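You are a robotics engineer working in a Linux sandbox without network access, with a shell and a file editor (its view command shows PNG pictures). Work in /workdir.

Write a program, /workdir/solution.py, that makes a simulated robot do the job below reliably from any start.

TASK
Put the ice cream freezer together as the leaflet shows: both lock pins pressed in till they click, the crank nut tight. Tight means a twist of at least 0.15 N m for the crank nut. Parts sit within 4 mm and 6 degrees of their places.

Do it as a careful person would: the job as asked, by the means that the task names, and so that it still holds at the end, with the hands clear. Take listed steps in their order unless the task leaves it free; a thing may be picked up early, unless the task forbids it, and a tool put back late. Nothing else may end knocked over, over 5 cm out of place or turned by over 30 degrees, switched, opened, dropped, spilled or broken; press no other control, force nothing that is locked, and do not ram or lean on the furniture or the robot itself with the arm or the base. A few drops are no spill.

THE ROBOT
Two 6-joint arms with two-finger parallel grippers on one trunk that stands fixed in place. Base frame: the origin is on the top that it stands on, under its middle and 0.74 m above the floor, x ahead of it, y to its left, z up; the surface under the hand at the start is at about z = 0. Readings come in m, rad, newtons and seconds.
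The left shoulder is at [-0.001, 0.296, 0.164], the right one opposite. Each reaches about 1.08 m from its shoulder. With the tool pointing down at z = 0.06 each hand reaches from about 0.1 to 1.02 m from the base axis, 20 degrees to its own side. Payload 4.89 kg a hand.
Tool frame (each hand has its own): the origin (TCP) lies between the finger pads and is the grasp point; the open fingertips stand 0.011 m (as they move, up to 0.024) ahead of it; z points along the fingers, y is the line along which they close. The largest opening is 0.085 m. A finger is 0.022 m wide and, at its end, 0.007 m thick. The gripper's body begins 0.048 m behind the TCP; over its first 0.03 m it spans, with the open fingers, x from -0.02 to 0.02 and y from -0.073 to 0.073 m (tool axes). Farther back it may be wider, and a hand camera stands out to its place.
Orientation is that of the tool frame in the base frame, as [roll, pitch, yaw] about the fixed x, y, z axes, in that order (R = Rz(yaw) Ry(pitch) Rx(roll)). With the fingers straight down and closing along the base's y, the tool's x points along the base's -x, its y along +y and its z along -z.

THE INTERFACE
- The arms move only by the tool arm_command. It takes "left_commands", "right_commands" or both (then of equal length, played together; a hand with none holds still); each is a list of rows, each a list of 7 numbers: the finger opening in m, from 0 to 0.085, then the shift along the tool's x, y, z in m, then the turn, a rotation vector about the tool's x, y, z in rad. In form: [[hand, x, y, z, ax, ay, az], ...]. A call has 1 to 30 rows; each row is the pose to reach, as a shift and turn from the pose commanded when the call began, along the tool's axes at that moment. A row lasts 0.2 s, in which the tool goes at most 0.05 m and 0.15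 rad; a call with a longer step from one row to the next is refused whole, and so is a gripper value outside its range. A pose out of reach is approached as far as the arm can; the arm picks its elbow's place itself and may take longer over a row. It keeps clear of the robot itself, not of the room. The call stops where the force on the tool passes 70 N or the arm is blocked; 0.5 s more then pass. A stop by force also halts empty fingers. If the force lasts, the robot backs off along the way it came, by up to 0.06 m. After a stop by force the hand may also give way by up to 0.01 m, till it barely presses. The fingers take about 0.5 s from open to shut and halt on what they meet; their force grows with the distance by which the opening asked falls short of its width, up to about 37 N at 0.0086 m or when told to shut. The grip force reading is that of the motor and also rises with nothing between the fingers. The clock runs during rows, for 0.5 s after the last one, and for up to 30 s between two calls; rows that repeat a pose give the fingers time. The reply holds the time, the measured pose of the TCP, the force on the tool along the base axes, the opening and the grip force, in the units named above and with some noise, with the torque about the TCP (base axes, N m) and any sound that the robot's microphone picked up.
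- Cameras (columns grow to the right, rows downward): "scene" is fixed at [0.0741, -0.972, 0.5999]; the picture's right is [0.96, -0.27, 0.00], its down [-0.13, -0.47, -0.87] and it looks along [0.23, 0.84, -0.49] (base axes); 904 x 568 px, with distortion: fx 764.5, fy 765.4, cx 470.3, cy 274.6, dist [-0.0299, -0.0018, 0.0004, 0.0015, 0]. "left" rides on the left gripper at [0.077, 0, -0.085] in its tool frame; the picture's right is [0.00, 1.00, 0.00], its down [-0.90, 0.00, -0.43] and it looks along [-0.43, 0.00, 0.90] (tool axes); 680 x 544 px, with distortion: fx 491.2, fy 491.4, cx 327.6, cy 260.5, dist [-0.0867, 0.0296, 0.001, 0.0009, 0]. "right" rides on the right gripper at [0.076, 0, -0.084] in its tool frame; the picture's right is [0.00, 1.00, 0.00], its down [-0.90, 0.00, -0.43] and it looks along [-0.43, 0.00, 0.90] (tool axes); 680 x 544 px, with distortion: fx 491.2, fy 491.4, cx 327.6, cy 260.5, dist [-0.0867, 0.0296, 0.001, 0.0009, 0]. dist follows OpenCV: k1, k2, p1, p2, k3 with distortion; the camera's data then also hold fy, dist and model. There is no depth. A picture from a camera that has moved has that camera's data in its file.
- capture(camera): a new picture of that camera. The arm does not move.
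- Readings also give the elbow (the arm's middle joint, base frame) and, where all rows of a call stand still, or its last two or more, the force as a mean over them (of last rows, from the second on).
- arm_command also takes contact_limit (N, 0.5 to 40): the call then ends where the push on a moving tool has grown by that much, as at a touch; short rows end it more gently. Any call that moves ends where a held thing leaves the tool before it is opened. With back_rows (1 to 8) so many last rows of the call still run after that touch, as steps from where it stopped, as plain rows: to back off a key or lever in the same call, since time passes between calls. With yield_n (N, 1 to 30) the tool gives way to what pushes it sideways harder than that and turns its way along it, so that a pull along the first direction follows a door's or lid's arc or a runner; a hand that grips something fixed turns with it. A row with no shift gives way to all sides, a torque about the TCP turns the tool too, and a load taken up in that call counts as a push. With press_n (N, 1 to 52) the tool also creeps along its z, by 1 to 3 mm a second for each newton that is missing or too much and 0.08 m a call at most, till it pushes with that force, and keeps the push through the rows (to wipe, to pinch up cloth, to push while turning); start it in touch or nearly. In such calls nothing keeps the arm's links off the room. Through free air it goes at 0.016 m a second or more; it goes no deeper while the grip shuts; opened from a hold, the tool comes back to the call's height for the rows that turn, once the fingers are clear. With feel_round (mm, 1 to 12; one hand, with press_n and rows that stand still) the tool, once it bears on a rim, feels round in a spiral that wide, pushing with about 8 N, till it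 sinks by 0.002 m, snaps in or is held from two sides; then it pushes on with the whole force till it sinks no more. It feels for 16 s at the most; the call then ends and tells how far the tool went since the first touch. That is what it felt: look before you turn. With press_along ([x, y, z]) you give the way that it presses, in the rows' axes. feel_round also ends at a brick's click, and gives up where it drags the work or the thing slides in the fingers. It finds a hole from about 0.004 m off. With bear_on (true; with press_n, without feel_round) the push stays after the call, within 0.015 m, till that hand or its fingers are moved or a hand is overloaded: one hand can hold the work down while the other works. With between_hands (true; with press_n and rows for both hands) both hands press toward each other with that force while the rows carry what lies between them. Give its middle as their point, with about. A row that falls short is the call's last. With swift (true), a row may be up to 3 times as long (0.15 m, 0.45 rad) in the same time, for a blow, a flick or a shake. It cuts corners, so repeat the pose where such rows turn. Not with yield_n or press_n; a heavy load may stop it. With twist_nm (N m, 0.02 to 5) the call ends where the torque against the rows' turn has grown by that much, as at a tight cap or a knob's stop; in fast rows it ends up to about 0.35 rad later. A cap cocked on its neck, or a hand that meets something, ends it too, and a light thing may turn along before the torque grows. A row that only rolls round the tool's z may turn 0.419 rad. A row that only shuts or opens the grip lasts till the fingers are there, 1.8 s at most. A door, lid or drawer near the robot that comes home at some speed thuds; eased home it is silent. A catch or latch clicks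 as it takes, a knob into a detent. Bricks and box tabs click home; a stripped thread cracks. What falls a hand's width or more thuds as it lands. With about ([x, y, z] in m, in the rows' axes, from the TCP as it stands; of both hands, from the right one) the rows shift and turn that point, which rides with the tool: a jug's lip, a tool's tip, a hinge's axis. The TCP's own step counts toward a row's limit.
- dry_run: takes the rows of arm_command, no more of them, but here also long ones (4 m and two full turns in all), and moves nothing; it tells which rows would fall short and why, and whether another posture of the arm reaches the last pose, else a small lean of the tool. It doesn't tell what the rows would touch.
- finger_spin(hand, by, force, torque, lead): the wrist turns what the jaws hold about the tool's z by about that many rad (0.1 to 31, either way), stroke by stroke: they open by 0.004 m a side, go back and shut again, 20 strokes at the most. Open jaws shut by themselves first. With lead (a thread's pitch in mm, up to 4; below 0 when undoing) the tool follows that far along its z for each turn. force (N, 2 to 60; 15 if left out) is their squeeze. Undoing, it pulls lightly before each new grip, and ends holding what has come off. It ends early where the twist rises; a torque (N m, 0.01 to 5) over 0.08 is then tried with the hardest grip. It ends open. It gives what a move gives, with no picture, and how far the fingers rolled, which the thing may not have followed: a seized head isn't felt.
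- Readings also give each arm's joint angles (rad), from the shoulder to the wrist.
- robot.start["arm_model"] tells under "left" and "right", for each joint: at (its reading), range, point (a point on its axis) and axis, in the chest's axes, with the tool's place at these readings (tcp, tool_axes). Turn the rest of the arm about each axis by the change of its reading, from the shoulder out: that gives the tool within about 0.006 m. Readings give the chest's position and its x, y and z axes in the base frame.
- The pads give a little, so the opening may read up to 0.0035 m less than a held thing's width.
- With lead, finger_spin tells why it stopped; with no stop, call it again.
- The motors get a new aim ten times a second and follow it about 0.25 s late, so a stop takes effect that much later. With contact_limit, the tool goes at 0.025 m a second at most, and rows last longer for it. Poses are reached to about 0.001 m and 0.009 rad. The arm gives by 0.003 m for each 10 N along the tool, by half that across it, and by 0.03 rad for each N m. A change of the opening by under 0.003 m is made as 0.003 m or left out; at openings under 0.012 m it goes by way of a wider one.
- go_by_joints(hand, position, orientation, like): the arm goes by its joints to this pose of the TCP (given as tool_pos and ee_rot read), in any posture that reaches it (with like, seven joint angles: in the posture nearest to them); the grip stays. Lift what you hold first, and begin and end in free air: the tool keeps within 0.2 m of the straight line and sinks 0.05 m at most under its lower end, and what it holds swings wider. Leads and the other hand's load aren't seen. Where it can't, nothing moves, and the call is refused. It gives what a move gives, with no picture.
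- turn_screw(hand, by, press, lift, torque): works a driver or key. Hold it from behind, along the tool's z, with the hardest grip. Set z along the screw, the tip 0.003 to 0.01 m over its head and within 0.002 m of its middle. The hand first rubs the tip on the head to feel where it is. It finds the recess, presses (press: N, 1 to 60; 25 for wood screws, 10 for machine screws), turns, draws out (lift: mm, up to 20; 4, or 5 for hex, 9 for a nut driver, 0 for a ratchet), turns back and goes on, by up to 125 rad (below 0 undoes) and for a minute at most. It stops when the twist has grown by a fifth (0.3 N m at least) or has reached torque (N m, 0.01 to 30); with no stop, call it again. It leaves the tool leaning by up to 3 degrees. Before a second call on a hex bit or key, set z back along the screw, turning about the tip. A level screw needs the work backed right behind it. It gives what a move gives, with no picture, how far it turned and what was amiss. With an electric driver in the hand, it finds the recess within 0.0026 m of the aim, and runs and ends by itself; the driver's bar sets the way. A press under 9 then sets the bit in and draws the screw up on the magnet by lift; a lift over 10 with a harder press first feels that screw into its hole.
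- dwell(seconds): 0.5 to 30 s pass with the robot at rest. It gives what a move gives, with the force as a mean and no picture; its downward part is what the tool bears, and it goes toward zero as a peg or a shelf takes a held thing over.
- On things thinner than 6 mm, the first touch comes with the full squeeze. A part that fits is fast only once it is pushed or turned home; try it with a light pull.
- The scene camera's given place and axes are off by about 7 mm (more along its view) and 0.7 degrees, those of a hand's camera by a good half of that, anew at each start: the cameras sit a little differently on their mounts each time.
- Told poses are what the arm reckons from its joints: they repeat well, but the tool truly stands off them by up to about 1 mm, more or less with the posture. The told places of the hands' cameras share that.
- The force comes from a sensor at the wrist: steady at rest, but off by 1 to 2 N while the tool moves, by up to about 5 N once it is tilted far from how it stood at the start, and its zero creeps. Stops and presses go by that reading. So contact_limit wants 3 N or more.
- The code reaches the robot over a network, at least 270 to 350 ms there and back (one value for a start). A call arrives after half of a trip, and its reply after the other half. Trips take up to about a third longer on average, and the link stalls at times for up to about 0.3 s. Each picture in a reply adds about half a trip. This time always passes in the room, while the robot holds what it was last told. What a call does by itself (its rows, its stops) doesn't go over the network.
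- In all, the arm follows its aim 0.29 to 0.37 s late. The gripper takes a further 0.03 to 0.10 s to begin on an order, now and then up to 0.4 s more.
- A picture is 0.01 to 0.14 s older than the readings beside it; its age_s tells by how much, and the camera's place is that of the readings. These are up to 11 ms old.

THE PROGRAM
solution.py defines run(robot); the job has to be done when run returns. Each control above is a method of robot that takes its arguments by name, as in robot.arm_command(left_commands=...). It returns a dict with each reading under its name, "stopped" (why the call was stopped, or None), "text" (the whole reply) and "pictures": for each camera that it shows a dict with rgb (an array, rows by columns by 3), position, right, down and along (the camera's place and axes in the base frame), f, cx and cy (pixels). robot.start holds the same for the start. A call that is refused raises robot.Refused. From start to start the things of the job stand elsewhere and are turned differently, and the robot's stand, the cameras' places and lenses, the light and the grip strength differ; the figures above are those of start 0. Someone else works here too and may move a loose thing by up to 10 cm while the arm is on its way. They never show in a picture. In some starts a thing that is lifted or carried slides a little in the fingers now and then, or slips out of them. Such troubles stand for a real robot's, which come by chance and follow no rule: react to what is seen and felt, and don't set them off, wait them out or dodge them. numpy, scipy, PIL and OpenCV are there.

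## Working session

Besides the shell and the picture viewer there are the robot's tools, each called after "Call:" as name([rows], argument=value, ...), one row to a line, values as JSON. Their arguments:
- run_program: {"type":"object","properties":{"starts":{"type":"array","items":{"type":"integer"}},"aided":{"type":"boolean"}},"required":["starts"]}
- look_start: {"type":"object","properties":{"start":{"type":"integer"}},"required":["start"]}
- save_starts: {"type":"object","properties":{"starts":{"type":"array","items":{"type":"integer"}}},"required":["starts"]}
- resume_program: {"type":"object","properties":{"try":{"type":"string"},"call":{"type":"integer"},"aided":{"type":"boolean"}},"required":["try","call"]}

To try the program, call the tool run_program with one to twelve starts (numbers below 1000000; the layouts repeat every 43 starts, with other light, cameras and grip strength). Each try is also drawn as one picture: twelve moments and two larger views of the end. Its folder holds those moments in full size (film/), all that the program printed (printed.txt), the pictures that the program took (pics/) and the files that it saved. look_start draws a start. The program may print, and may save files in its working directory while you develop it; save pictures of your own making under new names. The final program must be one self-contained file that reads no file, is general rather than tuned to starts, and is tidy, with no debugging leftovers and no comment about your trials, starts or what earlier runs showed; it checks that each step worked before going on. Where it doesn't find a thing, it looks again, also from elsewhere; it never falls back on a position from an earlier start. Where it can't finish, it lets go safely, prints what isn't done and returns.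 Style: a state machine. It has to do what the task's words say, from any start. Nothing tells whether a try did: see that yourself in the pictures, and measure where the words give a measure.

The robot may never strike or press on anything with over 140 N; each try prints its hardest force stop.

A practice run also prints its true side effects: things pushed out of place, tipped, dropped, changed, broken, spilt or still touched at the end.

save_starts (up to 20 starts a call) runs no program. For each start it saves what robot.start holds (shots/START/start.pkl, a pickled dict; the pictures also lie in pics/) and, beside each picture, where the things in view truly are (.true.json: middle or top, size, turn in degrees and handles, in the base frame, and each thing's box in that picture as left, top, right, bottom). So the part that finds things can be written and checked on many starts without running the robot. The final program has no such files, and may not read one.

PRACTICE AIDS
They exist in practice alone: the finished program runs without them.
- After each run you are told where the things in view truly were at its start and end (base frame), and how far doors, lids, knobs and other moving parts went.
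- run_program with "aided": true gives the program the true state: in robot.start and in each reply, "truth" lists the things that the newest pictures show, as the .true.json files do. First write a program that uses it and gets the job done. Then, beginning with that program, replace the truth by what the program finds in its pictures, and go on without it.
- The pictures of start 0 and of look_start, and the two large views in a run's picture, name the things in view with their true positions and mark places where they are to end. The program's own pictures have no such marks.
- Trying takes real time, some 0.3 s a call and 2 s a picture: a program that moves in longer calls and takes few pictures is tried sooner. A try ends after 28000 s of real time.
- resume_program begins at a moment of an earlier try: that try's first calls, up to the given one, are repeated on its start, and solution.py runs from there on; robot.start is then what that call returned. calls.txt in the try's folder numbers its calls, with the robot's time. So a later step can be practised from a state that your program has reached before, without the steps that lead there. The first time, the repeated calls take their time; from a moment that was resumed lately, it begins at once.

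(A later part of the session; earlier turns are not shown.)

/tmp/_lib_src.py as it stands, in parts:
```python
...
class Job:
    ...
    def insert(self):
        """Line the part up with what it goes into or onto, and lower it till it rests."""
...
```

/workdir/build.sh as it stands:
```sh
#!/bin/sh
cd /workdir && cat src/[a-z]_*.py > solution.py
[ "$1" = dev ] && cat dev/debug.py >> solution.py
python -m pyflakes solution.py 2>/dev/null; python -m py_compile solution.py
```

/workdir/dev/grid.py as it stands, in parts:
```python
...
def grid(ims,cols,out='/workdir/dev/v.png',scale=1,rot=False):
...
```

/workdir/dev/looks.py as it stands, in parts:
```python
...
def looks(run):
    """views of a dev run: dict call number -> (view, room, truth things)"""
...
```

```bash
cd /workdir && sed -n 1,300p src/h_job.py
```

```text
# -------------------------------------------------------------------- the job

State = Enum('State', 'SURVEY CHOOSE PICK CARRY SET_DOWN INSERT PRESS START_NUT BRACE TIGHTEN '
                      'ALIGN RECOVER FINISH GIVE_UP END')

SEARCH_ORDER = [[LEAFLET], [TUB], [CAN], [LID], [DASHER], [HOLDER, BRIDGE, BUSH], [CRANK], [PIN], [PIN], [NUT]]
SURVEYS = [[(0.54, 0.22, 0), (0.36, 0.38, -90), (0.33, 0.10, -90)],
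           [(0.16, 0.10, -90), (0.24, 0.52, -90), (0.62, 0.46, 0), (0.56, 0.0, 0)]]
PATIENCE = 16        # plans and troubles in one step before the job is given up
TOUCH = 5            # N
SNUG = 0.16          # N m that tell that the nut has come down on the crank
TWIST = 0.28         # N m to which it is tightened
CRANK_ANGLE = -52 * DEG


def raised(pose, height):
    """The same pose at another height (mm)."""
    return shift(z=height * MM - pose[2, 3]) @ pose


class Job:
    """The state machine. Each state is a method that returns the next state."""

    def __init__(self, robot):
        self.robot = robot
        self.room = Room()
        self.arms = [Arm(robot, name, self.room) for name in ('left', 'right')]
        self.uncalibrated = {arm: [View(robot.start['pictures'][arm.name], arm)] for arm in self.arms}
        self.freezer = []       # the tub and what is in or on it
        self.done = 0           # steps of the leaflet
        self.plan = None
        self.banned = []
        self.effort = 0         # plans and troubles in the present step
        self.turner = None      # the arm that turns the nut
        self.stroke_start = None
        self.mishap = None      # the state in which the last trouble came, and that trouble

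    def run(self):
        state = State.SURVEY
        while state is not State.END:
            try:
                state = getattr(self, state.name.lower())()
            except (Trouble, self.robot.Refused) as trouble:
                print(f'{state.name}: {trouble}')
                self.effort += 1
                self.mishap = state, trouble
                if state in (State.FINISH, State.GIVE_UP):
                    return
                state = State.RECOVER if self.effort < PATIENCE else State.GIVE_UP

    @property
    def step(self):
        return STEPS[self.done]

    @property
    def carrier(self):
        return next((arm for arm in self.arms if arm.held), None)

    def part(self, model):
        return next(thing for thing in self.freezer if thing.model is model)

    def loose(self, model=None):
        return [thing for thing in self.room.things
                if thing not in self.freezer and thing.model in ([model] if model else GRIPS)]

    def on_axis(self, part, height):
        """The point at a height (mm) on the line along which the present step's part meets another."""
        side = np.sign(part.pose[:3, 0] @ self.freezer[0].pose[:3, 0])
        foot = mapped(part.pose, (side * self.step.along * MM, 0, 0))
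        return foot + part.pose[:3, 2] * (height * MM - foot[2]) / part.pose[2, 2]

    def advance(self):
        print(f'{self.step.model.name}: in place')
        self.done, self.effort, self.banned = self.done + 1, 0, []
        return State.CHOOSE if self.done < len(STEPS) else State.FINISH

    # ------------------------------------------------------------------ looking

    def survey(self):
        """Look over the table with both hands, and from more places if something is not found."""
        views = []
        for arm in self.arms:
            arm.park()
        for places in SURVEYS:
            for arm in self.arms:
                for x, y, turn in places:
                    side = arm.linkage.side
                    try:
                        arm.travel(lookout(arm, (x, y * side, 0), 0.56, turn * side * DEG))
                    except NoWay:
                        continue
                    views.append(arm.look())
                arm.park()
                if arm in self.uncalibrated:
                    calibrate(arm, [view for view in views if view.arm is arm] + self.uncalibrated.pop(arm))
            missing = self.take_stock(views)
            if not missing:
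                break
            print('not found:', ', '.join(model.name for model in missing))
        if TUB in missing:
            raise Trouble('the tub is not found')
        return State.CARRY if self.carrier else State.CHOOSE

    def take_stock(self, views):
        """Find everything anew in some views; tells which of the needed things are missing."""
        room, mosaic = self.room, Mosaic(views)
        if self.freezer and fit(self.freezer, views, [], freedom(4, 0.5, 0.01, 2)).trust < 0.45:
            moved = search(mosaic, TUB, [])
            if moved is None:
                return [TUB]
            tub = self.freezer[0].pose
            turn = wrapped(heading(moved.pose) - heading(tub), np.pi)
            for thing in self.freezer:
                thing.pose = frame(moved.position, UP * turn) @ frame(-tub[:3, 3]) @ thing.pose
        known = self.freezer + [arm.held for arm in self.arms if arm.held]
        things, spare, missing = list(known), [thing.model for thing in known], []
        others = [solid for thing in self.freezer for solid in thing.solids()]
        mosaic.cover(others)
        for group in SEARCH_ORDER:
            covered = len(others)
            for model in group:
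                if model in spare:
                    spare.remove(model)
                elif thing := search(mosaic, model, others):
                    things.append(thing)
                    others += thing.solids()
                elif model is not HOLDER:
                    missing.append(model)
            mosaic.cover(others[covered:])
        room.things = things
        room.left_wall, room.front_wall = mosaic.left_end / MM - 20, mosaic.front_end / MM - 20
        room.unseen = [box(570, 790, -400, 400, 0, 275)] if LEAFLET in missing else []
        self.freezer = self.freezer or room.all_of(TUB)
        return missing

    def confirm(self, thing, views, across):
        """Measure a loose thing again; tells whether it is still about where it was."""
        trial = copy.copy(thing)
        found = recognise(trial, views, self.room.solids([thing]), across).trust > 0.42
        if found:
            thing.pose = trial.pose
        return found

    def sight_freezer(self, views, parts=()):
        """Measure the freezer as a whole, and then some of its parts on their own."""
        room, held = self.room, [arm.held for arm in self.arms]
        trials = [copy.copy(thing) for thing in self.freezer]
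        if fit(trials, views, room.solids(self.freezer + held), freedom(2, 0.7, 0.01, 0.7)).trust < 0.4:
            raise Lost('the freezer is not where it was')
        for thing, trial in zip(self.freezer, trials):
            thing.pose = trial.pose
        for thing in parts:
            fit([thing], views, room.solids([thing] + held), freedom(0.8, 0.2, 0.3 * (thing.model is DASHER), 0.2))

    def sight_held(self, view):
        """Measure how the part sits in the fingers, allowing that it may have slid."""
        arm, view = view.arm, copy.copy(view)
        view.load = []
        pivot = mapped(arm.tool, (0, 0, fingertip(arm.width) - 0.008))
        axes = np.kron(np.eye(2), arm.tool[:3, :3])
        own_turn = np.r_[np.cross(arm.held.position - pivot, arm.held.pose[:3, 2]), arm.held.pose[:3, 2]]
        tries = []
        for slide, turn, bonus in ((0.6, 1, 0.07), (2, 4, 0.035), (6, 12, 0)):
            spread = axes @ np.diag([slide * MM, 0.25 * MM, slide * MM, 0.5 * DEG, turn * DEG, 0.3 * DEG])
            spread = np.c_[spread, own_turn * turn * DEG * bool(arm.held.model.period)]
            trial = copy.copy(arm.held)
            match = fit([trial], [view], self.room.solids([arm.held]), spread, 1.3, pivot)
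            tries.append((match.trust + bonus, trial.pose))
        trust, pose = max(tries, key=lambda entry: entry[0])
        if trust > 0.42:
            arm.held.pose = pose
            arm.take(arm.held)

    # ----------------------------------------------------------------- choosing

    def targets(self):
        """The poses, with costs, in which the present step's part may be put into the freezer."""
        step, tub = self.step, self.freezer[0]
        turns = np.arange(0, 360, {BRIDGE: 180, CRANK: 30}.get(step.model, 20)) * DEG
        turns += (CRANK_ANGLE + 3 * DEG) * (step.model is CRANK)
        poses = np.array([tub.pose @ shift(step.along * MM, 0, max(step.seat, step.lowest) * MM) @ yawed(turn)
                          for turn in turns])
        costs = np.zeros(len(poses))
        if step.model is CRANK:
            costs = np.array([min(bracing(self.room, Thing(CRANK, pose))[0], 8) for pose in poses])
            costs += 0.8 * (np.abs(wrapped(turns - CRANK_ANGLE, np.pi)) > 0.1)
        return poses, costs

    def choose(self):
        """Plan the next move: fit the part if that can be done in one go, else rearrange."""
        self.effort += 1
        if self.effort > PATIENCE:
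            return State.GIVE_UP
        room, step, things = self.room, self.step, self.loose(self.step.model)
        if not things:
            raise Lost(f'the {step.model.name} is not found')
        neighbours = sorted(((min(gaps(thing.solids(), spots(other.outline(UP))).min() for thing in things), other)
                             for other in self.loose() if other not in things), key=lambda entry: entry[0])
        riders = [other for gap, other in neighbours
                  if gap < 3 * MM and spots(other.outline(UP))[:, 2].min() > 5 * MM]
        targets = self.targets()
        for rank in range(6):
            plans = [] if riders else [plan_move(room, thing, targets, step, rank, self.banned) for thing in things]
            if not riders and not any(plan and plan.cost < 4 for plan in plans):
                regrasps = [plan_regrasp(room, thing, targets, step, rank, self.banned) for thing in things]
                plans += regrasps
            for other in riders or [other for gap, other in neighbours if gap < 0.07]:
                if not any(plans):
                    plans.append(plan_move(room, other, free_places(room, other), None, rank, self.banned))
            if any(plans):
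                self.plan = min(filter(None, plans), key=lambda plan: plan.cost + (plan.step is None))
                return State.PICK
        self.banned = []
        raise Lost(f'no way is found to take the {step.model.name}')

    # ------------------------------------------------------------ moving a part

    def pick(self):
        plan = self.plan
        arm, thing, grip = plan.arm, plan.thing, plan.grip
        planned = copy.copy(thing)
        arm.partner.travel(plan.park)
        arm.travel(lookout(arm, mapped(thing.pose, UP * grip.high * MM), 0.3, heading(plan.tool)))
        if not self.confirm(thing, [arm.look()], 4):
            raise Lost(f'the {thing.model.name} is not where it was')
        if displacement(planned, thing) > 5 * MM:
            return State.CHOOSE
        arm.grip(plan.opening)
        arm.travel(carried(planned, thing, plan.tool) @ shift(z=-HOVER))
        if not self.confirm(thing, [arm.look()], 2) or displacement(planned, thing) > 7 * MM:
            raise Lost(f'the {thing.model.name} has moved')
        tool = carried(planned, thing, plan.tool)
        arm.settle(tool @ shift(z=-HOVER + 0.01))
        if arm.slide(tool, 0.005, contact_limit=TOUCH):
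            self.banned.append((arm, arm.linkage.solve(tool)[0]))
            raise Lost(f'the fingers met something on their way to the {thing.model.name}')
        arm.settle(tool)
        arm.grip(0)
        if abs(arm.width / MM - grip.width) > grip.play:
            arm.grip(plan.opening)
            raise Lost(f'the fingers do not hold the {thing.model.name}')
        thing.pose = frame(arm.tool[:3, 1] * (inverse(tool) @ arm.tool)[1, 3]) @ thing.pose
        arm.take(thing)
        arm.slide(shift(z=HOVER) @ arm.tool, 0.012)
        return State.CARRY

    def carry(self):
        """See how the part sits in the fingers, and decide where it can go from there."""
        arm, plan = self.carrier, self.plan
        thing = arm.held
        self.sight_held(arm.look())
        for step in dict.fromkeys([plan.step, None]):
            targets = self.targets() if step else spun(free_places(self.room, thing), thing, arm.tool)
            if plan.step is None and plan.target is not None:
                targets = np.r_[[plan.target], targets[0]], np.r_[-6, targets[1]]
            target, cost = delivery(arm, arm.partner.joints, thing, arm.tool, plan.opening, targets, step, -MM)
            if np.isfinite(cost):
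                plan.target, plan.step = target, step
                return State.INSERT if step else State.SET_DOWN
        raise NoWay(f'there is no place for the {thing.model.name}')

    def let_go(self, arm):
        """Open the fingers, draw them back and look at what was held."""
        arm.held = None
        arm.grip(self.plan.opening)
        arm.back_off(0.05)
        return arm.look()

    def set_down(self):
        arm, target = self.carrier, self.plan.target
        thing = arm.held
        arm.travel(shift(z=0.05) @ target @ inverse(arm.hold))
        self.sight_held(arm.look())
        tool = target @ inverse(arm.hold)
        if arm.slide(shift(z=0.012) @ tool, 0.005, contact_limit=TOUCH):
            self.plan.target = None
            raise Lost(f'something lies where the {thing.model.name} was to be put')
        arm.slide(shift(z=-0.004) @ tool, 0.002, contact_limit=TOUCH)
        if not self.confirm(thing, [self.let_go(arm)], 5):
            raise Lost(f'the {thing.model.name} did not stay where it was put')
        return State.CHOOSE

    def insert(self):
        """Line the part up with what it goes into or onto, and lower it till it rests."""
        arm, step = self.carrier, self.step
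        thing, guide, base = arm.held, self.part(step.guide), self.part(step.base)
        parts = [part for part in dict.fromkeys([guide, base]) if part.model is not TUB]
        level = inverse(self.freezer[0].pose) @ self.plan.target

        def tool_at(part, height):
            turned = self.freezer[0].pose @ level
            turned[:3, 3] = self.on_axis(part, height)
            return turned @ inverse(arm.hold)

        arm.travel(lookout(arm, self.on_axis(guide, step.clear - 30), self.sighting_distance(arm),
                           heading(tool_at(guide, step.clear)), [guide, base]))
        views = [arm.look()]
        self.sight_freezer(views, parts)
```

```bash
cd /workdir && sed -n 300,560p src/h_job.py; cat dev/debug.py
```

```text
        self.sight_freezer(views, parts)
        arm.travel(tool_at(guide, step.clear + 10))
        for attempt in range(3):
            views[1:] = [arm.look()]
            self.sight_held(views[1])
            views[1].load = placed(arm.load, arm.tool)
            self.sight_freezer(views, parts)
            if np.linalg.norm(self.on_axis(guide, step.led) - self.on_axis(base, step.led)) > 5 * MM:
                raise Lost(f'the {guide.model.name} is not in line with the {base.model.name}')
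            arm.settle(tool_at(guide, step.clear))
            for part, height in ((guide, step.led), (base, step.highest + 3), (base, step.lowest)):
                if thing.position[2] > height * MM and not self.lower(arm, tool_at(part, height), step.highest):
                    break
            if thing.position[2] < step.highest * MM:
                break
            print(f'the {thing.model.name} sticks {thing.position[2] / MM - step.seat:.0f} mm above its place')
            arm.slide(shift(z=(step.clear + 10) * MM - thing.position[2]) @ arm.tool, 0.01)
        else:
            self.plan.step = self.plan.target = None
            raise Trouble(f'the {thing.model.name} does not go in')
        self.freezer.append(thing)
        if thing.model is NUT:
            return State.START_NUT
        view = self.let_go(arm)
        self.check_seat(thing, view)
        return State.PRESS if step.press and thing.position[2] > (step.seat + 1) * MM else self.advance()

    def sighting_distance(self, arm):
        """How far the camera must be from the freezer's top for the load to stay clear of it."""
        return 0.16 + max((solid.skin(0.02)[:, 2].max() for solid in arm.load), default=0.03)

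    def lower(self, arm, tool, highest):
        """Lower what is held to a tool pose, feeling round where it catches; tells whether it got there."""
        for _ in range(2):
            far = np.linalg.norm((tool - arm.tool)[:3, 3]) > 0.05
            if not arm.slide(tool, 0.005 if far else 0.0025, contact_limit=TOUCH + 1):
                return True
            before = arm.held.position[2]
            if before < highest * MM:
                break
            down = (-arm.tool[2, :3]).tolist()
            arm.command(arm.rows([arm.tool] * 2), press_n=9, feel_round=4, press_along=down)
            arm.relax()
            if not highest * MM < arm.held.position[2] < before - 1.5 * MM:
                break
            tool = frame((arm.tool - tool)[:3, 3] * (1, 1, 0)) @ tool
        return False

    def check_seat(self, thing, view):
        """Make sure from a picture that a part has stayed where it was let go."""
        trial = copy.copy(thing)
        spin = 2 if thing.model.period else 0.01
        match = fit([trial], [view], self.room.solids([thing]), freedom(1.5, 1, 1, spin))
        if match.count > 20 and (match.trust < 0.36 or displacement(thing, trial) > 6 * MM):
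            self.freezer.remove(thing)
            raise Lost(f'the {thing.model.name} is not in its place')

    # ---------------------------------------------------------- pressing home

    def over(self, place, opening, without):
        """The handiest arm and upright tool pose that put the fingertips on a place."""
        tools = [hand_at(place + UP * fingertip(opening), turn * DEG) for turn in range(0, 360, 15)]
        options = []
        for arm in self.arms:
            costs = risks(arm, [approach(tool) for tool in tools], opening, arm.partner.parks()[0], without)
            costs += 0.1 * np.abs([turn_of(inverse(arm.tool) @ tool)[2] for tool in tools])
            costs += arm is not self.plan.arm
            options.append((costs.min(), arm, tools[costs.argmin()]))
        cost, arm, tool = min(options, key=lambda option: option[0])
        if not np.isfinite(cost):
            raise NoWay('no hand can get over the freezer')
        arm.partner.park()
        arm.grip(opening)
        arm.travel(tool @ shift(z=-0.04))
        return arm, tool

    def press(self):
        """Press the part home with the fingertips, harder each time, till it is down at its seat."""
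        step, thing = self.step, self.freezer[-1]
        opening, face = step.press[0] * MM, step.press[1] * MM
        arm, tool = self.over(thing.position + UP * face, opening, [thing, self.part(DASHER)])
        seat = (step.seat * MM + face) + fingertip(opening)
        goal = shift(z=seat - 0.002 - tool[2, 3]) @ tool
        arm.settle(tool @ shift(z=-0.008))
        if not arm.slide(goal, 0.002, contact_limit=TOUCH):
            raise Trouble(f'the fingers do not find the {thing.model.name}')
        clicked = False
        for force in (28, 28, 38, 50):
            reply = arm.command(arm.rows([arm.tool] * 10), press_n=force)
            clicked |= bool(reply.get('heard'))
            proud = arm.tool[2, 3] - seat
            if proud < (2 if clicked else 0.8) * MM:
                break
        arm.relax()
        thing.pose = raised(thing.pose, step.seat + max(proud / MM, 0))
        arm.back_off(0.05)
        if proud > 2 * MM:
            raise Trouble(f'the {thing.model.name} stays {proud / MM:.0f} mm proud')
        return self.advance()

    # ------------------------------------------------------------------ the nut

    def stroke(self, arm, angle, **options):
        """Turn the nut in the fingers while pressing on it, which keeps the dasher from turning along."""
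        shares = np.r_[0, 0, np.linspace(0, 1, int(np.ceil(angle / 0.35)) + 1), 1, 1]
        return arm.command([[0.0, 0, 0, 0, 0, 0, angle * share] for share in shares], press_n=11, **options)

    def start_nut(self):
        """Give the nut its first turn, so that it is safe to let go."""
        arm = self.carrier
        arm.held = None
        self.stroke(arm, 225 * DEG, twist_nm=SNUG)
        arm.relax()
        self.let_go(arm)
        return State.BRACE

    def sight_crank(self, arm):
        """Measure where the crank points and how high the nut stands."""
        crank, nut = self.part(CRANK), self.part(NUT)
        arm.travel(lookout(arm, crank.position, 0.28, heading(arm.tool)))
        views, others = [arm.look()], self.room.solids([crank, nut])
        tries = [Thing(CRANK, frame(crank.position) @ yawed(turn * DEG)) for turn in range(0, 360, 10)]
        crank.pose = max(tries, key=lambda trial: fit(
            [trial], views, others + nut.solids(), freedom(0.5, 1, 2, 4)).merit).pose
        if fit([nut], views, others + crank.solids(), freedom(1, 3, 0.01, 12)).trust < 0.42:
            self.freezer.remove(nut)
            raise Lost('the nut is not on the shaft')

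    def brace(self):
        """Put one hand's open fingers round the crank's knob."""
        crank, arm = self.part(CRANK), self.plan.arm
        arm.partner.park()
        self.sight_crank(arm)
        _, helper, fork, self.stroke_start = bracing(self.room, crank)
        if helper is None:
            raise NoWay('no hand can get at the crank')
        self.turner = helper.partner
        self.turner.park()
        helper.grip(FORK)
        helper.travel(fork @ shift(z=-HOVER))
        planned = copy.copy(crank)
        fit([crank], [helper.look()], self.room.solids([crank]), freedom(1, 1, 0.5, 1))
        fork = carried(planned, crank, fork)
        helper.settle(fork @ shift(z=-HOVER + 0.01))
        if helper.slide(fork, 0.005, contact_limit=TOUCH):
            raise Trouble("the fingers do not get round the crank's knob")
        return State.TIGHTEN

    def reach_nut(self, turn=0.0):
        """Put the turning hand's open fingers round the nut, this far into a stroke; gives that pose."""
        arm, nut, tool = self.turner, self.part(NUT), self.stroke_start @ yawed(turn)
        arm.grip(LOOSE)
        arm.travel(tool @ shift(z=-0.06))
        fit([nut], [arm.look()], self.room.solids([nut]), freedom(1, 0.5, 0.01, 12))
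        tool[:2, 3] = nut.position[:2]
        arm.settle(tool @ shift(z=-0.05))
        if arm.slide(tool, 0.005, contact_limit=TOUCH):
            raise Trouble('the fingers do not get round the nut')
        arm.settle(tool)
        return tool

    def tighten(self):
        """Run the nut down in quick strokes; once it is snug, go on in small steps till it bears the twist."""
        arm, nut, start = self.turner, self.part(NUT), self.reach_nut()
        snug = False
        for _ in range(24):
            zero = arm.torque[2]
            arm.grip(0)
            if abs(arm.width / MM - GRIPS[NUT].width) > GRIPS[NUT].play:
                raise Lost('the fingers do not hold the nut')
            for _ in range(15 if snug else 1):
                reply = self.stroke(arm, STROKE / 15) if snug else self.stroke(arm, STROKE, twist_nm=SNUG)
                twist = arm.torque[2] - zero
                if twist > TWIST:
                    break
            give = arm.force[2] / STIFFNESS
            arm.grip(LOOSE)
            if snug and twist > TWIST:
                print(f'crank nut: tightened with {twist:.2f} N m')
                nut.pose = raised(nut.pose, self.step.seat)
                arm.roll(0, give)
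                return State.ALIGN
            snug = bool(reply['stopped']) or twist > SNUG / 2
            arm.roll(turn_of(inverse(arm.tool) @ start)[2], give)
            arm.settle(start, 0.8 * MM)
        raise Trouble('the nut does not get tight')

    def align(self):
        """Check that the nut is right down, and turn the crank by it to where the leaflet shows it."""
        arm, crank, nut = self.turner, self.part(CRANK), self.part(NUT)
        arm.back_off(0.05)
        fit([nut], [arm.look()], self.room.solids([nut]), freedom(0.4, 3, 0.01, 12))
        if nut.position[2] / MM > self.step.seat + 3.5:
            raise Trouble('the nut is tight before it is down')
        arm.partner.back_off(HOVER)
        arm.partner.park()
        for _ in range(3):
            self.sight_crank(arm)
            miss = wrapped(heading(crank.pose) - heading(self.freezer[0].pose) - CRANK_ANGLE, np.pi)
            if abs(miss) < 3 * DEG:
                break
            self.reach_nut(max(-miss, 0))
            arm.grip(0)
            arm.roll(miss, twist_nm=SNUG / 2)
            arm.grip(LOOSE)
            arm.back_off(0.05)
        return self.advance()

    # ------------------------------------------------- troubles, and the end

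    def withdraw(self):
        """Take the hands out of wherever they are, lifting what they hold."""
        for arm in sorted(self.arms, key=lambda arm: arm.tool[2, 2]):
            arm.relax()
            if arm.held and abs(arm.width / MM - self.plan.grip.width) > self.plan.grip.play + 1:
                arm.held = None
            if not arm.held and arm.opening == 0 and arm.width > 2 * MM:
                arm.grip(min(arm.width + 0.012, OPEN))
            for _ in range(5):
                if arm.present_clearances(arm.joints[None])[0, 0] > 0.012:
                    break
                arm.slide(shift(z=0.04) @ arm.tool if arm.held else arm.tool @ shift(z=-0.04), 0.01)

    def recover(self):
        state, trouble = self.mishap
        self.withdraw()
        if len(self.freezer) > self.done + 1:
            return State.BRACE if self.step.model is NUT else State.PRESS
        if isinstance(trouble, NoWay) and state is State.PICK and not self.carrier:
            self.banned.append((self.plan.arm, np.r_[self.plan.arm.linkage.solve(self.plan.tool)[0, :5], np.nan]))
            return State.CHOOSE
        return State.SURVEY

    def finish(self):
        self.withdraw()
        for arm in self.arms:
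            arm.park()
        if self.done == len(STEPS):
            print('The freezer is put together.')
        return State.END

    def give_up(self):
        """Put down what is held, clear the hands and say what is left."""
        print('Not done:', ', '.join(step.model.name for step in STEPS[self.done:]))
        self.withdraw()
        if self.carrier:
            self.plan.step = self.plan.target = None
            self.carry()
            self.set_down()
        return State.FINISH


def run(robot):
    Job(robot).run()


# ===== debug wrapper (dev builds only) =====
import time as _time, pickle as _pickle
_NAMES={'freezer tub':TUB,'cream can':CAN,'dasher':DASHER,'can lid':LID,'freezer bridge':BRIDGE,'bearing bush':BUSH,'lock pin':PIN,'freezer crank':CRANK,'crank nut':NUT,'leaflet':LEAFLET,'pin holder':HOLDER}
_MID={TUB:93.5,CAN:64,DASHER:104,LID:15,BRIDGE:9,BUSH:11.5,PIN:-2.5,CRANK:26,NUT:12,LEAFLET:133,HOLDER:15}
class _Rob:
    def __init__(s,r): s.r=r; s.start=r.start; s.Refused=r.Refused; s.n=0; s.truth=[]; s.t=0
    def __getattr__(s,k):
        def f(**kw):
            s.n+=1; r=getattr(s.r,k)(**kw)
            if k=='dry_run' and 'every row is in reach' not in r['text']: print(f'   #{s.n} dry',r['text'][:420].replace('\n',' '))
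            if k=='capture': s.truth=r.get('truth',[])
            if k=='arm_command':
                s.t=r['time_s']; h='left' if 'left_commands' in kw else 'right'; o={a:b for a,b in kw.items() if 'commands' not in a and a!='press_along'}
                if r['stopped'] or r.get('heard') or 'press_n' in o:
                    print(f"   #{s.n} {h[0]} {o} z{r[h+'_tool_pos'][2]*1e3:.1f} F{r[h+'_ft_force']} Tz{r[h+'_torque'][2]} w{r[h+'_width']} {r.get('heard') or ''} {(r['stopped'] or '')[11:95].replace('the force on the tool changed by as much as was asked','touch')}")
            return r
        return f
def _err(job,th):
    c=mapped(th.pose,(.0373*(th.model is CRANK),0,_MID[th.model]*MM)); ts=[t for t in job.robot.truth if _NAMES.get(t['name']) is th.model]
    if not ts: return f'{th.model.name[-4:]}:?t{lean(th.pose)/DEG:.1f}'
    t=min(ts,key=lambda t:np.linalg.norm(c-t['centre'])); e=(c-t['centre'])*1e3
    y=f" y{wrapped(heading(th.pose)-t['yaw']*DEG,th.model.period)/DEG:.1f}" if th.model.period>1 else ''
    return f"{th.model.name[-4:]}:({e[0]:.1f},{e[1]:.1f},{e[2]:.1f}) t{lean(th.pose)/DEG:.1f}/{t['tilt']}{y}"
_last=[]; PATIENCE=7
_fit=fit
def fit(*a,**k):
    m=_fit(*a,**k); _last.append(m); return m
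def _wrap(name,after):
    old=getattr(Job,name)
    def f(self,*a,**k):
        _last.clear(); pre=self.carrier.hold.copy() if self.carrier else None
        try: return old(self,*a,**k)
        finally: print(f'   #{self.robot.n} {name}',after(self,pre,*a))
    setattr(Job,name,f)
_ms=lambda ms:' '.join(f'{m.share:.2f}/{m.count}' for m in ms)
def _dh(j,pre):
    d=j.carrier.hold@inverse(pre); return f'd{((j.carrier.hold-pre)[:3,3]*1e3).round(1)} r{(turn_of(d)/DEG).round(1)}'
_wrap('confirm',lambda j,pre,th,*a:_err(j,th)+' '+_ms([max(_last,key=lambda m:m.merit)]))
_wrap('sight_held',lambda j,pre,v:_err(j,j.carrier.held)+' '+_ms(_last)+' '+_dh(j,pre))
_wrap('sight_freezer',lambda j,pre,v,parts=():' '.join(_err(j,t) for t in [j.freezer[0],*parts])+' '+_ms(_last))
_wrap('check_seat',lambda j,pre,th,v:_err(j,th)+f' z{th.position[2]*1e3:.1f} '+_ms(_last))
_wrap('sight_crank',lambda j,pre,a:' '.join(_err(j,t) for t in j.freezer[-2:])+f' z{j.freezer[-1].position[2]*1e3:.1f} '+_ms(_last[-1:]))
def _state(name):
    old=getattr(Job,name)
    def f(self):
        t=_time.process_time(); n=self.robot.n
        if name=='choose': _save(self)
        if name=='recover' and self.mishap[0].name in('TIGHTEN','ALIGN'): raise SystemExit('stop')
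        try: return old(self)
        finally:
            p=self.plan; x=''
            if name in('choose','carry') and p:
                end=p.target@inverse(p.thing.pose)@(p.tool if name=='choose' else p.arm.tool); tl=lambda T: round(np.arctan2(T[2,0],-T[2,2])/DEG)
                x=f"{p.thing.model.name} {p.arm.name[0]}{'' if p.step else '*'} {tl(p.tool)}>{tl(end)} c{p.cost:.1f} at {p.thing.position.round(3)}"
            if name=='align': x=_err(self,self.freezer[-1])
            print(f'[{name} #{n}-{self.robot.n} t{self.robot.t:.0f} cpu{_time.process_time()-t:.0f}] {x}')
            _dump(self,name)
    setattr(Job,name,f)
_LOOKS=[]
def _dump(j,name):
    _pickle.dump(({k:v for k,v in j.robot.start.items() if k!='pictures'},_LOOKS),open('looks.pkl','wb'))
_look=Arm.look
def look(self):
    v=_look(self); R=self.room
    _LOOKS.append(dict(n=self.robot.n,arm=self.name,tool=v.tool,lens=v.lens,dist=v.distortion,mount=self.mount,truth=self.robot.truth,
        arms={a.name:(a.tool,a.joints,a.width) for a in R.arms},held=R.things.index(self.held) if self.held else None,
        things=[(t.model.name,t.pose.copy()) for t in R.things]))
    return v
Arm.look=look
for _s in State:
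    if _s is not State.END: _state(_s.name.lower())
_STATES={}
def _save(j):
    R=j.room
    _STATES[j.robot.n]=dict(start={k:v for k,v in j.robot.start.items() if k not in('pictures','truth')},done=j.done,walls=(R.left_wall,R.front_wall),
        things=[(t.model.name,t.pose.copy()) for t in R.things],freezer=[R.things.index(t) for t in j.freezer],arms=[(a.mount,a.opening) for a in j.arms])
    _pickle.dump(_STATES,open('states.pkl','wb'))
_RESUME=None
def run(robot):
    rob=_Rob(robot)
    if _RESUME is None: return Job(rob).run()
    n,S=_pickle.loads(bytes.fromhex(_RESUME)); rob.n=n
    rob.start={**S['start'],**rob.dwell(seconds=.5)}; rob.start['pictures']={h:rob.capture(camera=h)['pictures'][h] for h in('left','right')}
    j=Job(rob); R=j.room; M={m.name:m for m in _NAMES.values()}; j.uncalibrated={}; j.done=S['done']; R.left_wall,R.front_wall=S['walls']; R.unseen=[]
    R.things=[Thing(M[a],b) for a,b in S['things']]; j.freezer=[R.things[i] for i in S['freezer']]
    for a,(m,o) in zip(j.arms,S['arms']): a.mount,a.opening=m,o
    first=[True]; old=j.survey
    j.survey=lambda: State.CHOOSE if first and first.pop() else old()
    j.run()
```

```bash
cd /workdir && ls runs | tr '\n' ' '; echo; grep -l -i "left the tool\|slipped" runs/*/printed.txt; for f in $(grep -l -i "left the tool\|slipped" runs/*/printed.txt); do echo "== $f"; grep -n -i -B6 -A2 "left the tool" $f | cut -c1-220 | head -24; done; cat dev/x17.py dev/looks.py dev/resume.py dev/st.py
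```

```text
002_start1 004_start0 005_start0 006_start8 007_start16 007_start31 007_start5 008_start10 009_start25 010_start25 011_start25 012_start25 013_start111 013_start25 013_start68 014_start25 015_start68 016_start68 017_start68 018_start68 019_start68 020_start68 021_start68 022_start3 023_start0 023_start20 023_start9 024_start0 024_start1 024_start14 024_start17 024_start19 024_start2 024_start20 024_start23 024_start24 024_start4 024_start6 024_start9 025_start2 026_start3 026_start68 027_start3 028_start3 028_start68 029_start3 030_start3 031_start3 032_start68 033_start68 034_start68 035_start20 035_start4 036_start17 036_start20 036_start23 
runs/009_start25/printed.txt
runs/010_start25/printed.txt
runs/012_start25/printed.txt
runs/013_start25/printed.txt
runs/036_start23/printed.txt
== runs/009_start25/printed.txt
18-down | pos [0.3667 0.0866 0.2518] F [-0.2, -0.7, 0.1] T [0.13, 0.01, 0.01] w 0.0 stop stopped in row 9 (left hand): the force on the tool changed by as much as was asked; the commanded pose now lies on the row's line,
19-dwell | pos [0.3667 0.0865 0.2518] F [0.1, -0.9, -0.8] T [0.14, 0.02, 0.0] w 0.0 stop None {'time_s': 95.2}
20-   truth cream can [([0.366, 0.085, 0.08], 146.0, 0, [0.016, 0.144])]
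21-   truth dasher [([0.367, 0.085, 0.124], -97.0, 0, [0.02, 0.228])]
22-   truth can lid [([0.234, 0.296, 0.015], 80.0, 0, [0.0, 0.03])]
23-grip | pos [ 0.4991 -0.2053  0.0281] F [-0.8, -0.4, 0.7] T [0.06, -0.09, 0.01] w 0.05 stop None {'time_s': 115.2, "right joints allow a turn about the tool's z of": [1.571, -4.363]}
24:STOP stopped in row 10 (right hand): the held thing left the tool; the commanded pose is now the measured one
25-above | pos [0.3671 0.0855 0.2649] F [0.1, 0.0, 0.5] T [0.0, 0.03, 0.03] w 0.0 stop None {'time_s': 124.1, "right joints allow a turn about the tool's z of": [0.698, -5.236]}
26-STOP stopped in row 7 (right hand): the force on the tool changed by as much as was asked; the commanded pose now lies on the row's line, as far along as the tool got
== runs/010_start25/printed.txt
4-down | pos [0.3677 0.0856 0.2517] F [0.6, -1.5, 0.5] T [0.23, 0.14, 0.0] w 0.0 stop stopped in row 20 (left hand): the force on the tool changed by as muc {'time_s': 90.4}
5-dwell | pos [0.3677 0.0856 0.2517] F [0.7, -1.4, -0.2] T [0.21, 0.11, 0.0] w 0.0 stop  {'time_s': 91.7}
6-   truth cream can [([0.366, 0.086, 0.08], 146.0, 0, [0.016, 0.144])]
7-   truth dasher [([0.366, 0.087, 0.124], -93.0, 0, [0.02, 0.228])]
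8-   truth can lid [([0.234, 0.296, 0.015], 80.0, 0, [0.0, 0.03])]
9-grip | pos [ 0.4992 -0.2046  0.029 ] F [0.3, 0.6, 0.3] T [-0.06, 0.04, 0.06] w 0.05 stop  {'time_s': 111.2}
10:STOP stopped in row 10 (right hand): the held thing left the tool; the commanded pose is now th
11-time_s: 115.5
12-left_tool_pos: [0.399, 0.4501, 0.4198]
--
26-right_joint angles: [0.18, -0.035, 0.0, 1.415, 1.381, 1.573, 1.452]
27-right_elbow: [0.0439, -0.416, 0.589]
28-right joints allow a turn about the tool's z of: [1.571, -4.363]
29-chest position: [0.0001, 0.0, 0.164]
30-chest axes: [[1.0, 0.0, 0.0], [0.0, 1.0, 0.0], [0.0, 0.0, 1.0]]
31-heard: thud
32:stopped in row 10 (right hand): the held thing left the tool; the commanded pose is now the measured one
33-time_s: 117.3
34-left_tool_pos: [0.399, 0.4501, 0.4198]
== runs/012_start25/printed.txt
1:STOP stopped in row 5 (right hand): the held thing left the tool; the commanded pose is now the
2:fast | pos [ 0.4988 -0.2048  0.195 ] F [-0.2, 0.0, -0.5] T [0.02, -0.02, 0.0] w 0.0 stop stopped in row 5 (right hand): the held thing left the tool; the comma {'time_s': 145.8}
== runs/013_start25/printed.txt
12-0.028 0.02 35.5 0.05
13-lift | pos [ 0.4991 -0.2046  0.3001] F [0.0, 0.3, -5.2] T [-0.01, 0.02, -0.02] w 0.05 stop  {'time_s': 67.4}
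14-STOP stopped in row 8 (right hand): the force on the tool changed by as much as was asked; the 
15-down | pos [ 0.4985 -0.2051  0.0278] F [0.5, 0.7, -2.4] T [-0.09, 0.07, 0.03] w 0.05 stop stopped in row 8 (right hand): the force on the tool changed by as muc {'time_s': 73.7}
16-   truth freezer bridge [([0.498, -0.205, 0.009], -73.0, 0, [0.0, 0.018])]
17-0.028 0.04 36.3 0.05
18:STOP stopped in row 5 (right hand): the held thing left the tool; the commanded pose is now the
19:lift | pos [ 0.4977 -0.2037  0.2082] F [0.1, 0.4, -0.1] T [-0.06, 0.02, -0.01] w 0.0 stop stopped in row 5 (right hand): the held thing left the tool; the comma {'time_s': 92.2}
20-   truth freezer bridge [([0.501, -0.204, 0.009], -73.0, 0, [0.0, 0.018])]
21-0.0235 0.04 36.2 0.05
22-lift | pos [ 0.5005 -0.2037  0.2999] F [0.2, 0.2, -5.0] T [-0.01, 0.01, -0.02] w 0.05 stop  {'time_s': 107.7}
23-STOP stopped in row 7 (right hand): the force on the tool changed by as much as was asked; the 
24-down | pos [ 0.5007 -0.2042  0.0308] F [0.5, 0.2, -2.6] T [-0.04, 0.01, 0.03] w 0.05 stop stopped in row 7 (right hand): the force on the tool changed by as muc {'time_s': 113.4}
25-   truth freezer bridge [([0.501, -0.204, 0.009], -75.0, 0, [0.0, 0.018])]
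26-0.028 0.04 35.5 0.05
27:STOP stopped in row 7 (right hand): the held thing left the tool; the commanded pose is now the
28:lift | pos [ 0.5011 -0.2037  0.2998] F [0.3, -0.2, 0.0] T [0.05, 0.08, 0.0] w 0.0 stop stopped in row 7 (right hand): the held thing left the tool; the comma {'time_s': 132.4, 'heard': 'thud'}
== runs/036_start23/printed.txt
1-[survey #0-26 t44 cpu16] 
2-[choose #26-26 t44 cpu0] cream can l 0>0 c0.5 at [0.43  0.269 0.   ]
3-   #29 confirm  can:(-1.2,0.3,-0.2) t0.0/0 0.91/96
4-   #33 confirm  can:(-0.9,-0.1,-0.6) t0.0/0 0.74/95
5:   #42 l {} z197.0 F[0.7, 0.7, -0.4] Tz-0.03 w0.0  row 9 (left hand): the held thing left the tool; the commanded pose is now the measu
6-[pick #26-42 t81 cpu0] 
7-PICK: the cream can slipped out of the fingers
import sys; sys.path.insert(0,'/workdir/dev')
from looks import *
run=sys.argv[1]; ns=[int(a) for a in sys.argv[2:]]
V=looks(run); L={l['n']:l for l in pickle.load(open(glob.glob(f'/workdir/runs/{run}*')[0]+'/looks.pkl','rb'))[1]}
ims=[]
for n in ns:
    v=V[n]; print(n,v.arm.name,v.tool[:3,3].round(4).tolist(),'z',v.tool[:3,2],'y',v.tool[:3,1]); 
    for t in uniq(L[n]['truth']): print('    ',t['name'],t['centre'],t['yaw'],t['tilt'])
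    v.load=[]; ims.append(draw(v,v.room.things))
grid(ims,2)
import sys; sys.path.insert(0,'/workdir/dev')
from data import *
MODELS={m.name:m for m in NAMES.values()}
def looks(run):
    """views of a dev run: dict call number -> (view, room, truth things)"""
    d=glob.glob(f'/workdir/runs/{run}*')[0]; st,L=pickle.load(open(d+'/looks.pkl','rb')); rb=Rb(); rb.start=st
    pics=sorted(glob.glob(d+'/pics/*.png'),key=lambda f:int(os.path.basename(f).split('_')[0])); pics=pics[len(pics)-len(L):]
    mounts={l['arm']:l['mount'] for l in L}; out={}
    for l,f in zip(L,pics):
        room=Room(); room.unseen=[]; A={h:Arm(rb,h,room) for h in('left','right')}
        for h,a in A.items(): a.tool,a.joints,a.width=l['arms'][h]; a.mount=mounts.get(h,CAMERA)
        room.things=[Thing(MODELS[n],p) for n,p in l['things']]; a=A[l['arm']]
        if l['held'] is not None: a.take(room.things[l['held']])
        v=View.__new__(View); v.arm=a; v.tool=l['tool']; v.lens=l['lens']; v.distortion=l['dist']; v.file=f; v.size=np.array([680,544])
        v.image=cv2.imread(f)[...,::-1].astype(np.float32); v.robot=a.solids(camera=False)+a.partner.solids()+Room.POLE; v.load=placed(a.load,a.tool)
        v.room=room; v.truth=[true_thing(t) for t in uniq(l['truth'])]; v.n=l['n']; out[l['n']]=v
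    return out
def crop(v,things,k=3,others=(),size=None,mark=True):
    p=np.vstack([t.outline(v.pose[:3,3])[0] for t in things]); u,ins=v.project(p); u=u[ins]
    lo=np.maximum(u.min(0)-15,0).astype(int); hi=np.minimum(u.max(0)+15,v.size).astype(int)
    if size: k=min(size/(hi-lo).max(),8)
    v=copy.copy(v); v.load=[]
    im=draw(v,things if mark else [],others,k); return im[int(lo[1]*k):int(hi[1]*k),int(lo[0]*k):int(hi[0]*k)]
"""python dev/resume.py RUN [CALL]: list the moments, or make solution.py go on from one"""
import sys,glob,pickle,os
d=glob.glob(f'/workdir/runs/{sys.argv[1]}*')[0]; S=pickle.load(open(d+'/states.pkl','rb'))
if len(sys.argv)<3: print({n:s['done'] for n,s in S.items()})
else:
    n=int(sys.argv[2]); os.system('/workdir/build.sh dev')
    open('/workdir/solution.py','a').write(f'_RESUME={pickle.dumps((n,S[n])).hex()!r}\n'); print(os.path.basename(d),n)
import sys; sys.path.insert(0,'/workdir/dev')
from looks import *
from t_plan import desc
def job(run,n):
    """a Job as it stood at a CHOOSE of a dev run, on the stand-in"""
    d=glob.glob(f'/workdir/runs/{run}*')[0]; S=pickle.load(open(d+'/states.pkl','rb'))[n]
    f=Fake(int(d.split('start')[-1])%43%33); pics=f.start.get('pictures'); f.start={**S['start'],'pictures':pics}
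    j=Job.__new__(Job); j.robot=f; j.room=R=Room(); j.arms=[Arm(f,h,R) for h in('left','right')]
    j.done=S['done']; R.left_wall,R.front_wall=S['walls']; R.unseen=[]; j.banned=[]; j.effort=0; j.plan=None
    R.things=[Thing(MODELS[a],b) for a,b in S['things']]; j.freezer=[R.things[i] for i in S['freezer']]
    for a in j.arms:
        a.joints=np.array([-.4,-.45,1.6,1.15,np.pi/2,-.2]); a.tool=a.linkage.chain(a.joints)[0][0]
    return j
```

```bash
cd /workdir && export OMP_NUM_THREADS=1 OPENBLAS_NUM_THREADS=1; cat dev/data.py | cut -c1-260; cat dev/grid.py; python dev/resume.py 036_start23; python - <<'E'
import sys; sys.path.insert(0,'/workdir/dev')
from looks import *
V=looks('036_start23'); print([(n,v.arm.name) for n,v in V.items()])
ns=[n for n in V if 50<n<100 and V[n].arm.name=='left'][:4]
grid([V[n].image.astype(np.uint8) for n in ns],2)
E
```

```text
import sys,time,glob; sys.path.insert(0,'/workdir/dev')
from fake import *
from grid import grid
from truth import truth
np.set_printoptions(precision=2,suppress=True,linewidth=160)
NAMES={'freezer tub':TUB,'cream can':CAN,'dasher':DASHER,'can lid':LID,'freezer bridge':BRIDGE,'bearing bush':BUSH,'lock pin':PIN,'freezer crank':CRANK,'crank nut':NUT,'leaflet':LEAFLET,'pin holder':HOLDER}
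MID={TUB:93.5,CAN:64,DASHER:104,LID:15,BRIDGE:9,BUSH:11.5,PIN:-2.5,CRANK:26,NUT:12,LEAFLET:133,HOLDER:15}
def true_thing(t):
    m=NAMES[t['name']]; yaw=t['yaw']*DEG; tilt=t['tilt']*DEG
    if m is PIN and tilt>1: yaw+=np.pi
    if m is BUSH and 1<tilt<2: yaw+=np.pi
    P=shift(*t['centre'])@yawed(yaw)@pitched(tilt)@shift(-.0373*(m is CRANK),0,-MID[m]*MM)
    if t['tilt']==0: P[2,3]=t['foot_top_z'][0]
    return Thing(m,P)
def uniq(ts):
    out=[]
    for t in ts:
        if t['name'] in NAMES and not any(o['name']==t['name'] and np.linalg.norm(np.subtract(o['centre'],t['centre']))<.004 for o in out): out.append(t)
    return out
SETS={int(f.split('start')[1].split('/')[0]):f for f in sorted(glob.glob('/workdir/runs/*/survey.pkl')) if '/023_' not in f}
class Rb: pass
def load(n,cal=True):
    out,st,tr=pickle.load(open(SETS[n],'rb')); rb=Rb(); rb.start=st; room=Room(); A={h:Arm(rb,h,room) for h in('left','right')}
    first={h:View(st['pictures'][h],A[h]) for h in A}; views=[]
    for h,pic,r in out:
        for a in A.values(): a.read(r)
        views.append(View(pic,A[h]))
    ms=[calibrate(a,[v for v in views if v.arm is a]+[first[h]]) for h,a in A.items()] if cal else None
    return room,views,[true_thing(t) for t in uniq(tr)],ms,(out,st)
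def draw(view,things,others=(),k=1,col=(0,0,255),im=None):
    if im is None: im=cv2.resize(view.image[...,::-1].astype(np.uint8),None,fx=k,fy=k,interpolation=cv2.INTER_CUBIC)
    sol=list(others)+[s for t in things for s in t.solids()]
    for t in things:
        p,_=t.outline(view.pose[:3,3]); p=p[view.shows(p,sol)]
        for u in view.project(p)[0]: cv2.circle(im,tuple(((u+.5)*k-.5).round().astype(int)),1,col,-1)
    return im
import sys,cv2,numpy as np
def grid(ims,cols,out='/workdir/dev/v.png',scale=1,rot=False):
    ims=[cv2.rotate(i,cv2.ROTATE_180) if rot else i for i in ims]
    h=max(i.shape[0] for i in ims); w=max(i.shape[1] for i in ims)
    ims=[cv2.copyMakeBorder(i,0,h-i.shape[0],0,w-i.shape[1],0) for i in ims]
    while len(ims)%cols: ims.append(ims[0]*0)
    im=np.vstack([np.hstack(ims[i:i+cols]) for i in range(0,len(ims),cols)])
    if scale!=1: im=cv2.resize(im,None,fx=scale,fy=scale,interpolation=cv2.INTER_CUBIC if scale>1 else cv2.INTER_AREA)
    cv2.imwrite(out,im)
{26: 0, 98: 0, 148: 0, 198: 0}
[(7, 'left'), (10, 'left'), (13, 'left'), (18, 'right'), (21, 'right'), (24, 'right'), (29, 'left'), (33, 'left'), (51, 'left'), (54, 'left'), (57, 'left'), (62, 'right'), (65, 'right'), (68, 'right'), (73, 'left'), (76, 'left'), (79, 'left'), (82, 'left'), (87, 'right'), (90, 'right'), (93, 'right'), (96, 'right'), (101, 'left'), (104, 'left'), (107, 'left'), (112, 'right'), (115, 'right'), (118, 'right'), (123, 'left'), (126, 'left'), (129, 'left'), (132, 'left'), (137, 'right'), (140, 'right'), (143, 'right'), (146, 'right'), (151, 'left'), (154, 'left'), (157, 'left'), (162, 'right'), (165, 'right'), (168, 'right'), (173, 'left'), (176, 'left'), (179, 'left'), (182, 'left'), (187, 'right'), (190, 'right'), (193, 'right'), (196, 'right')]
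```

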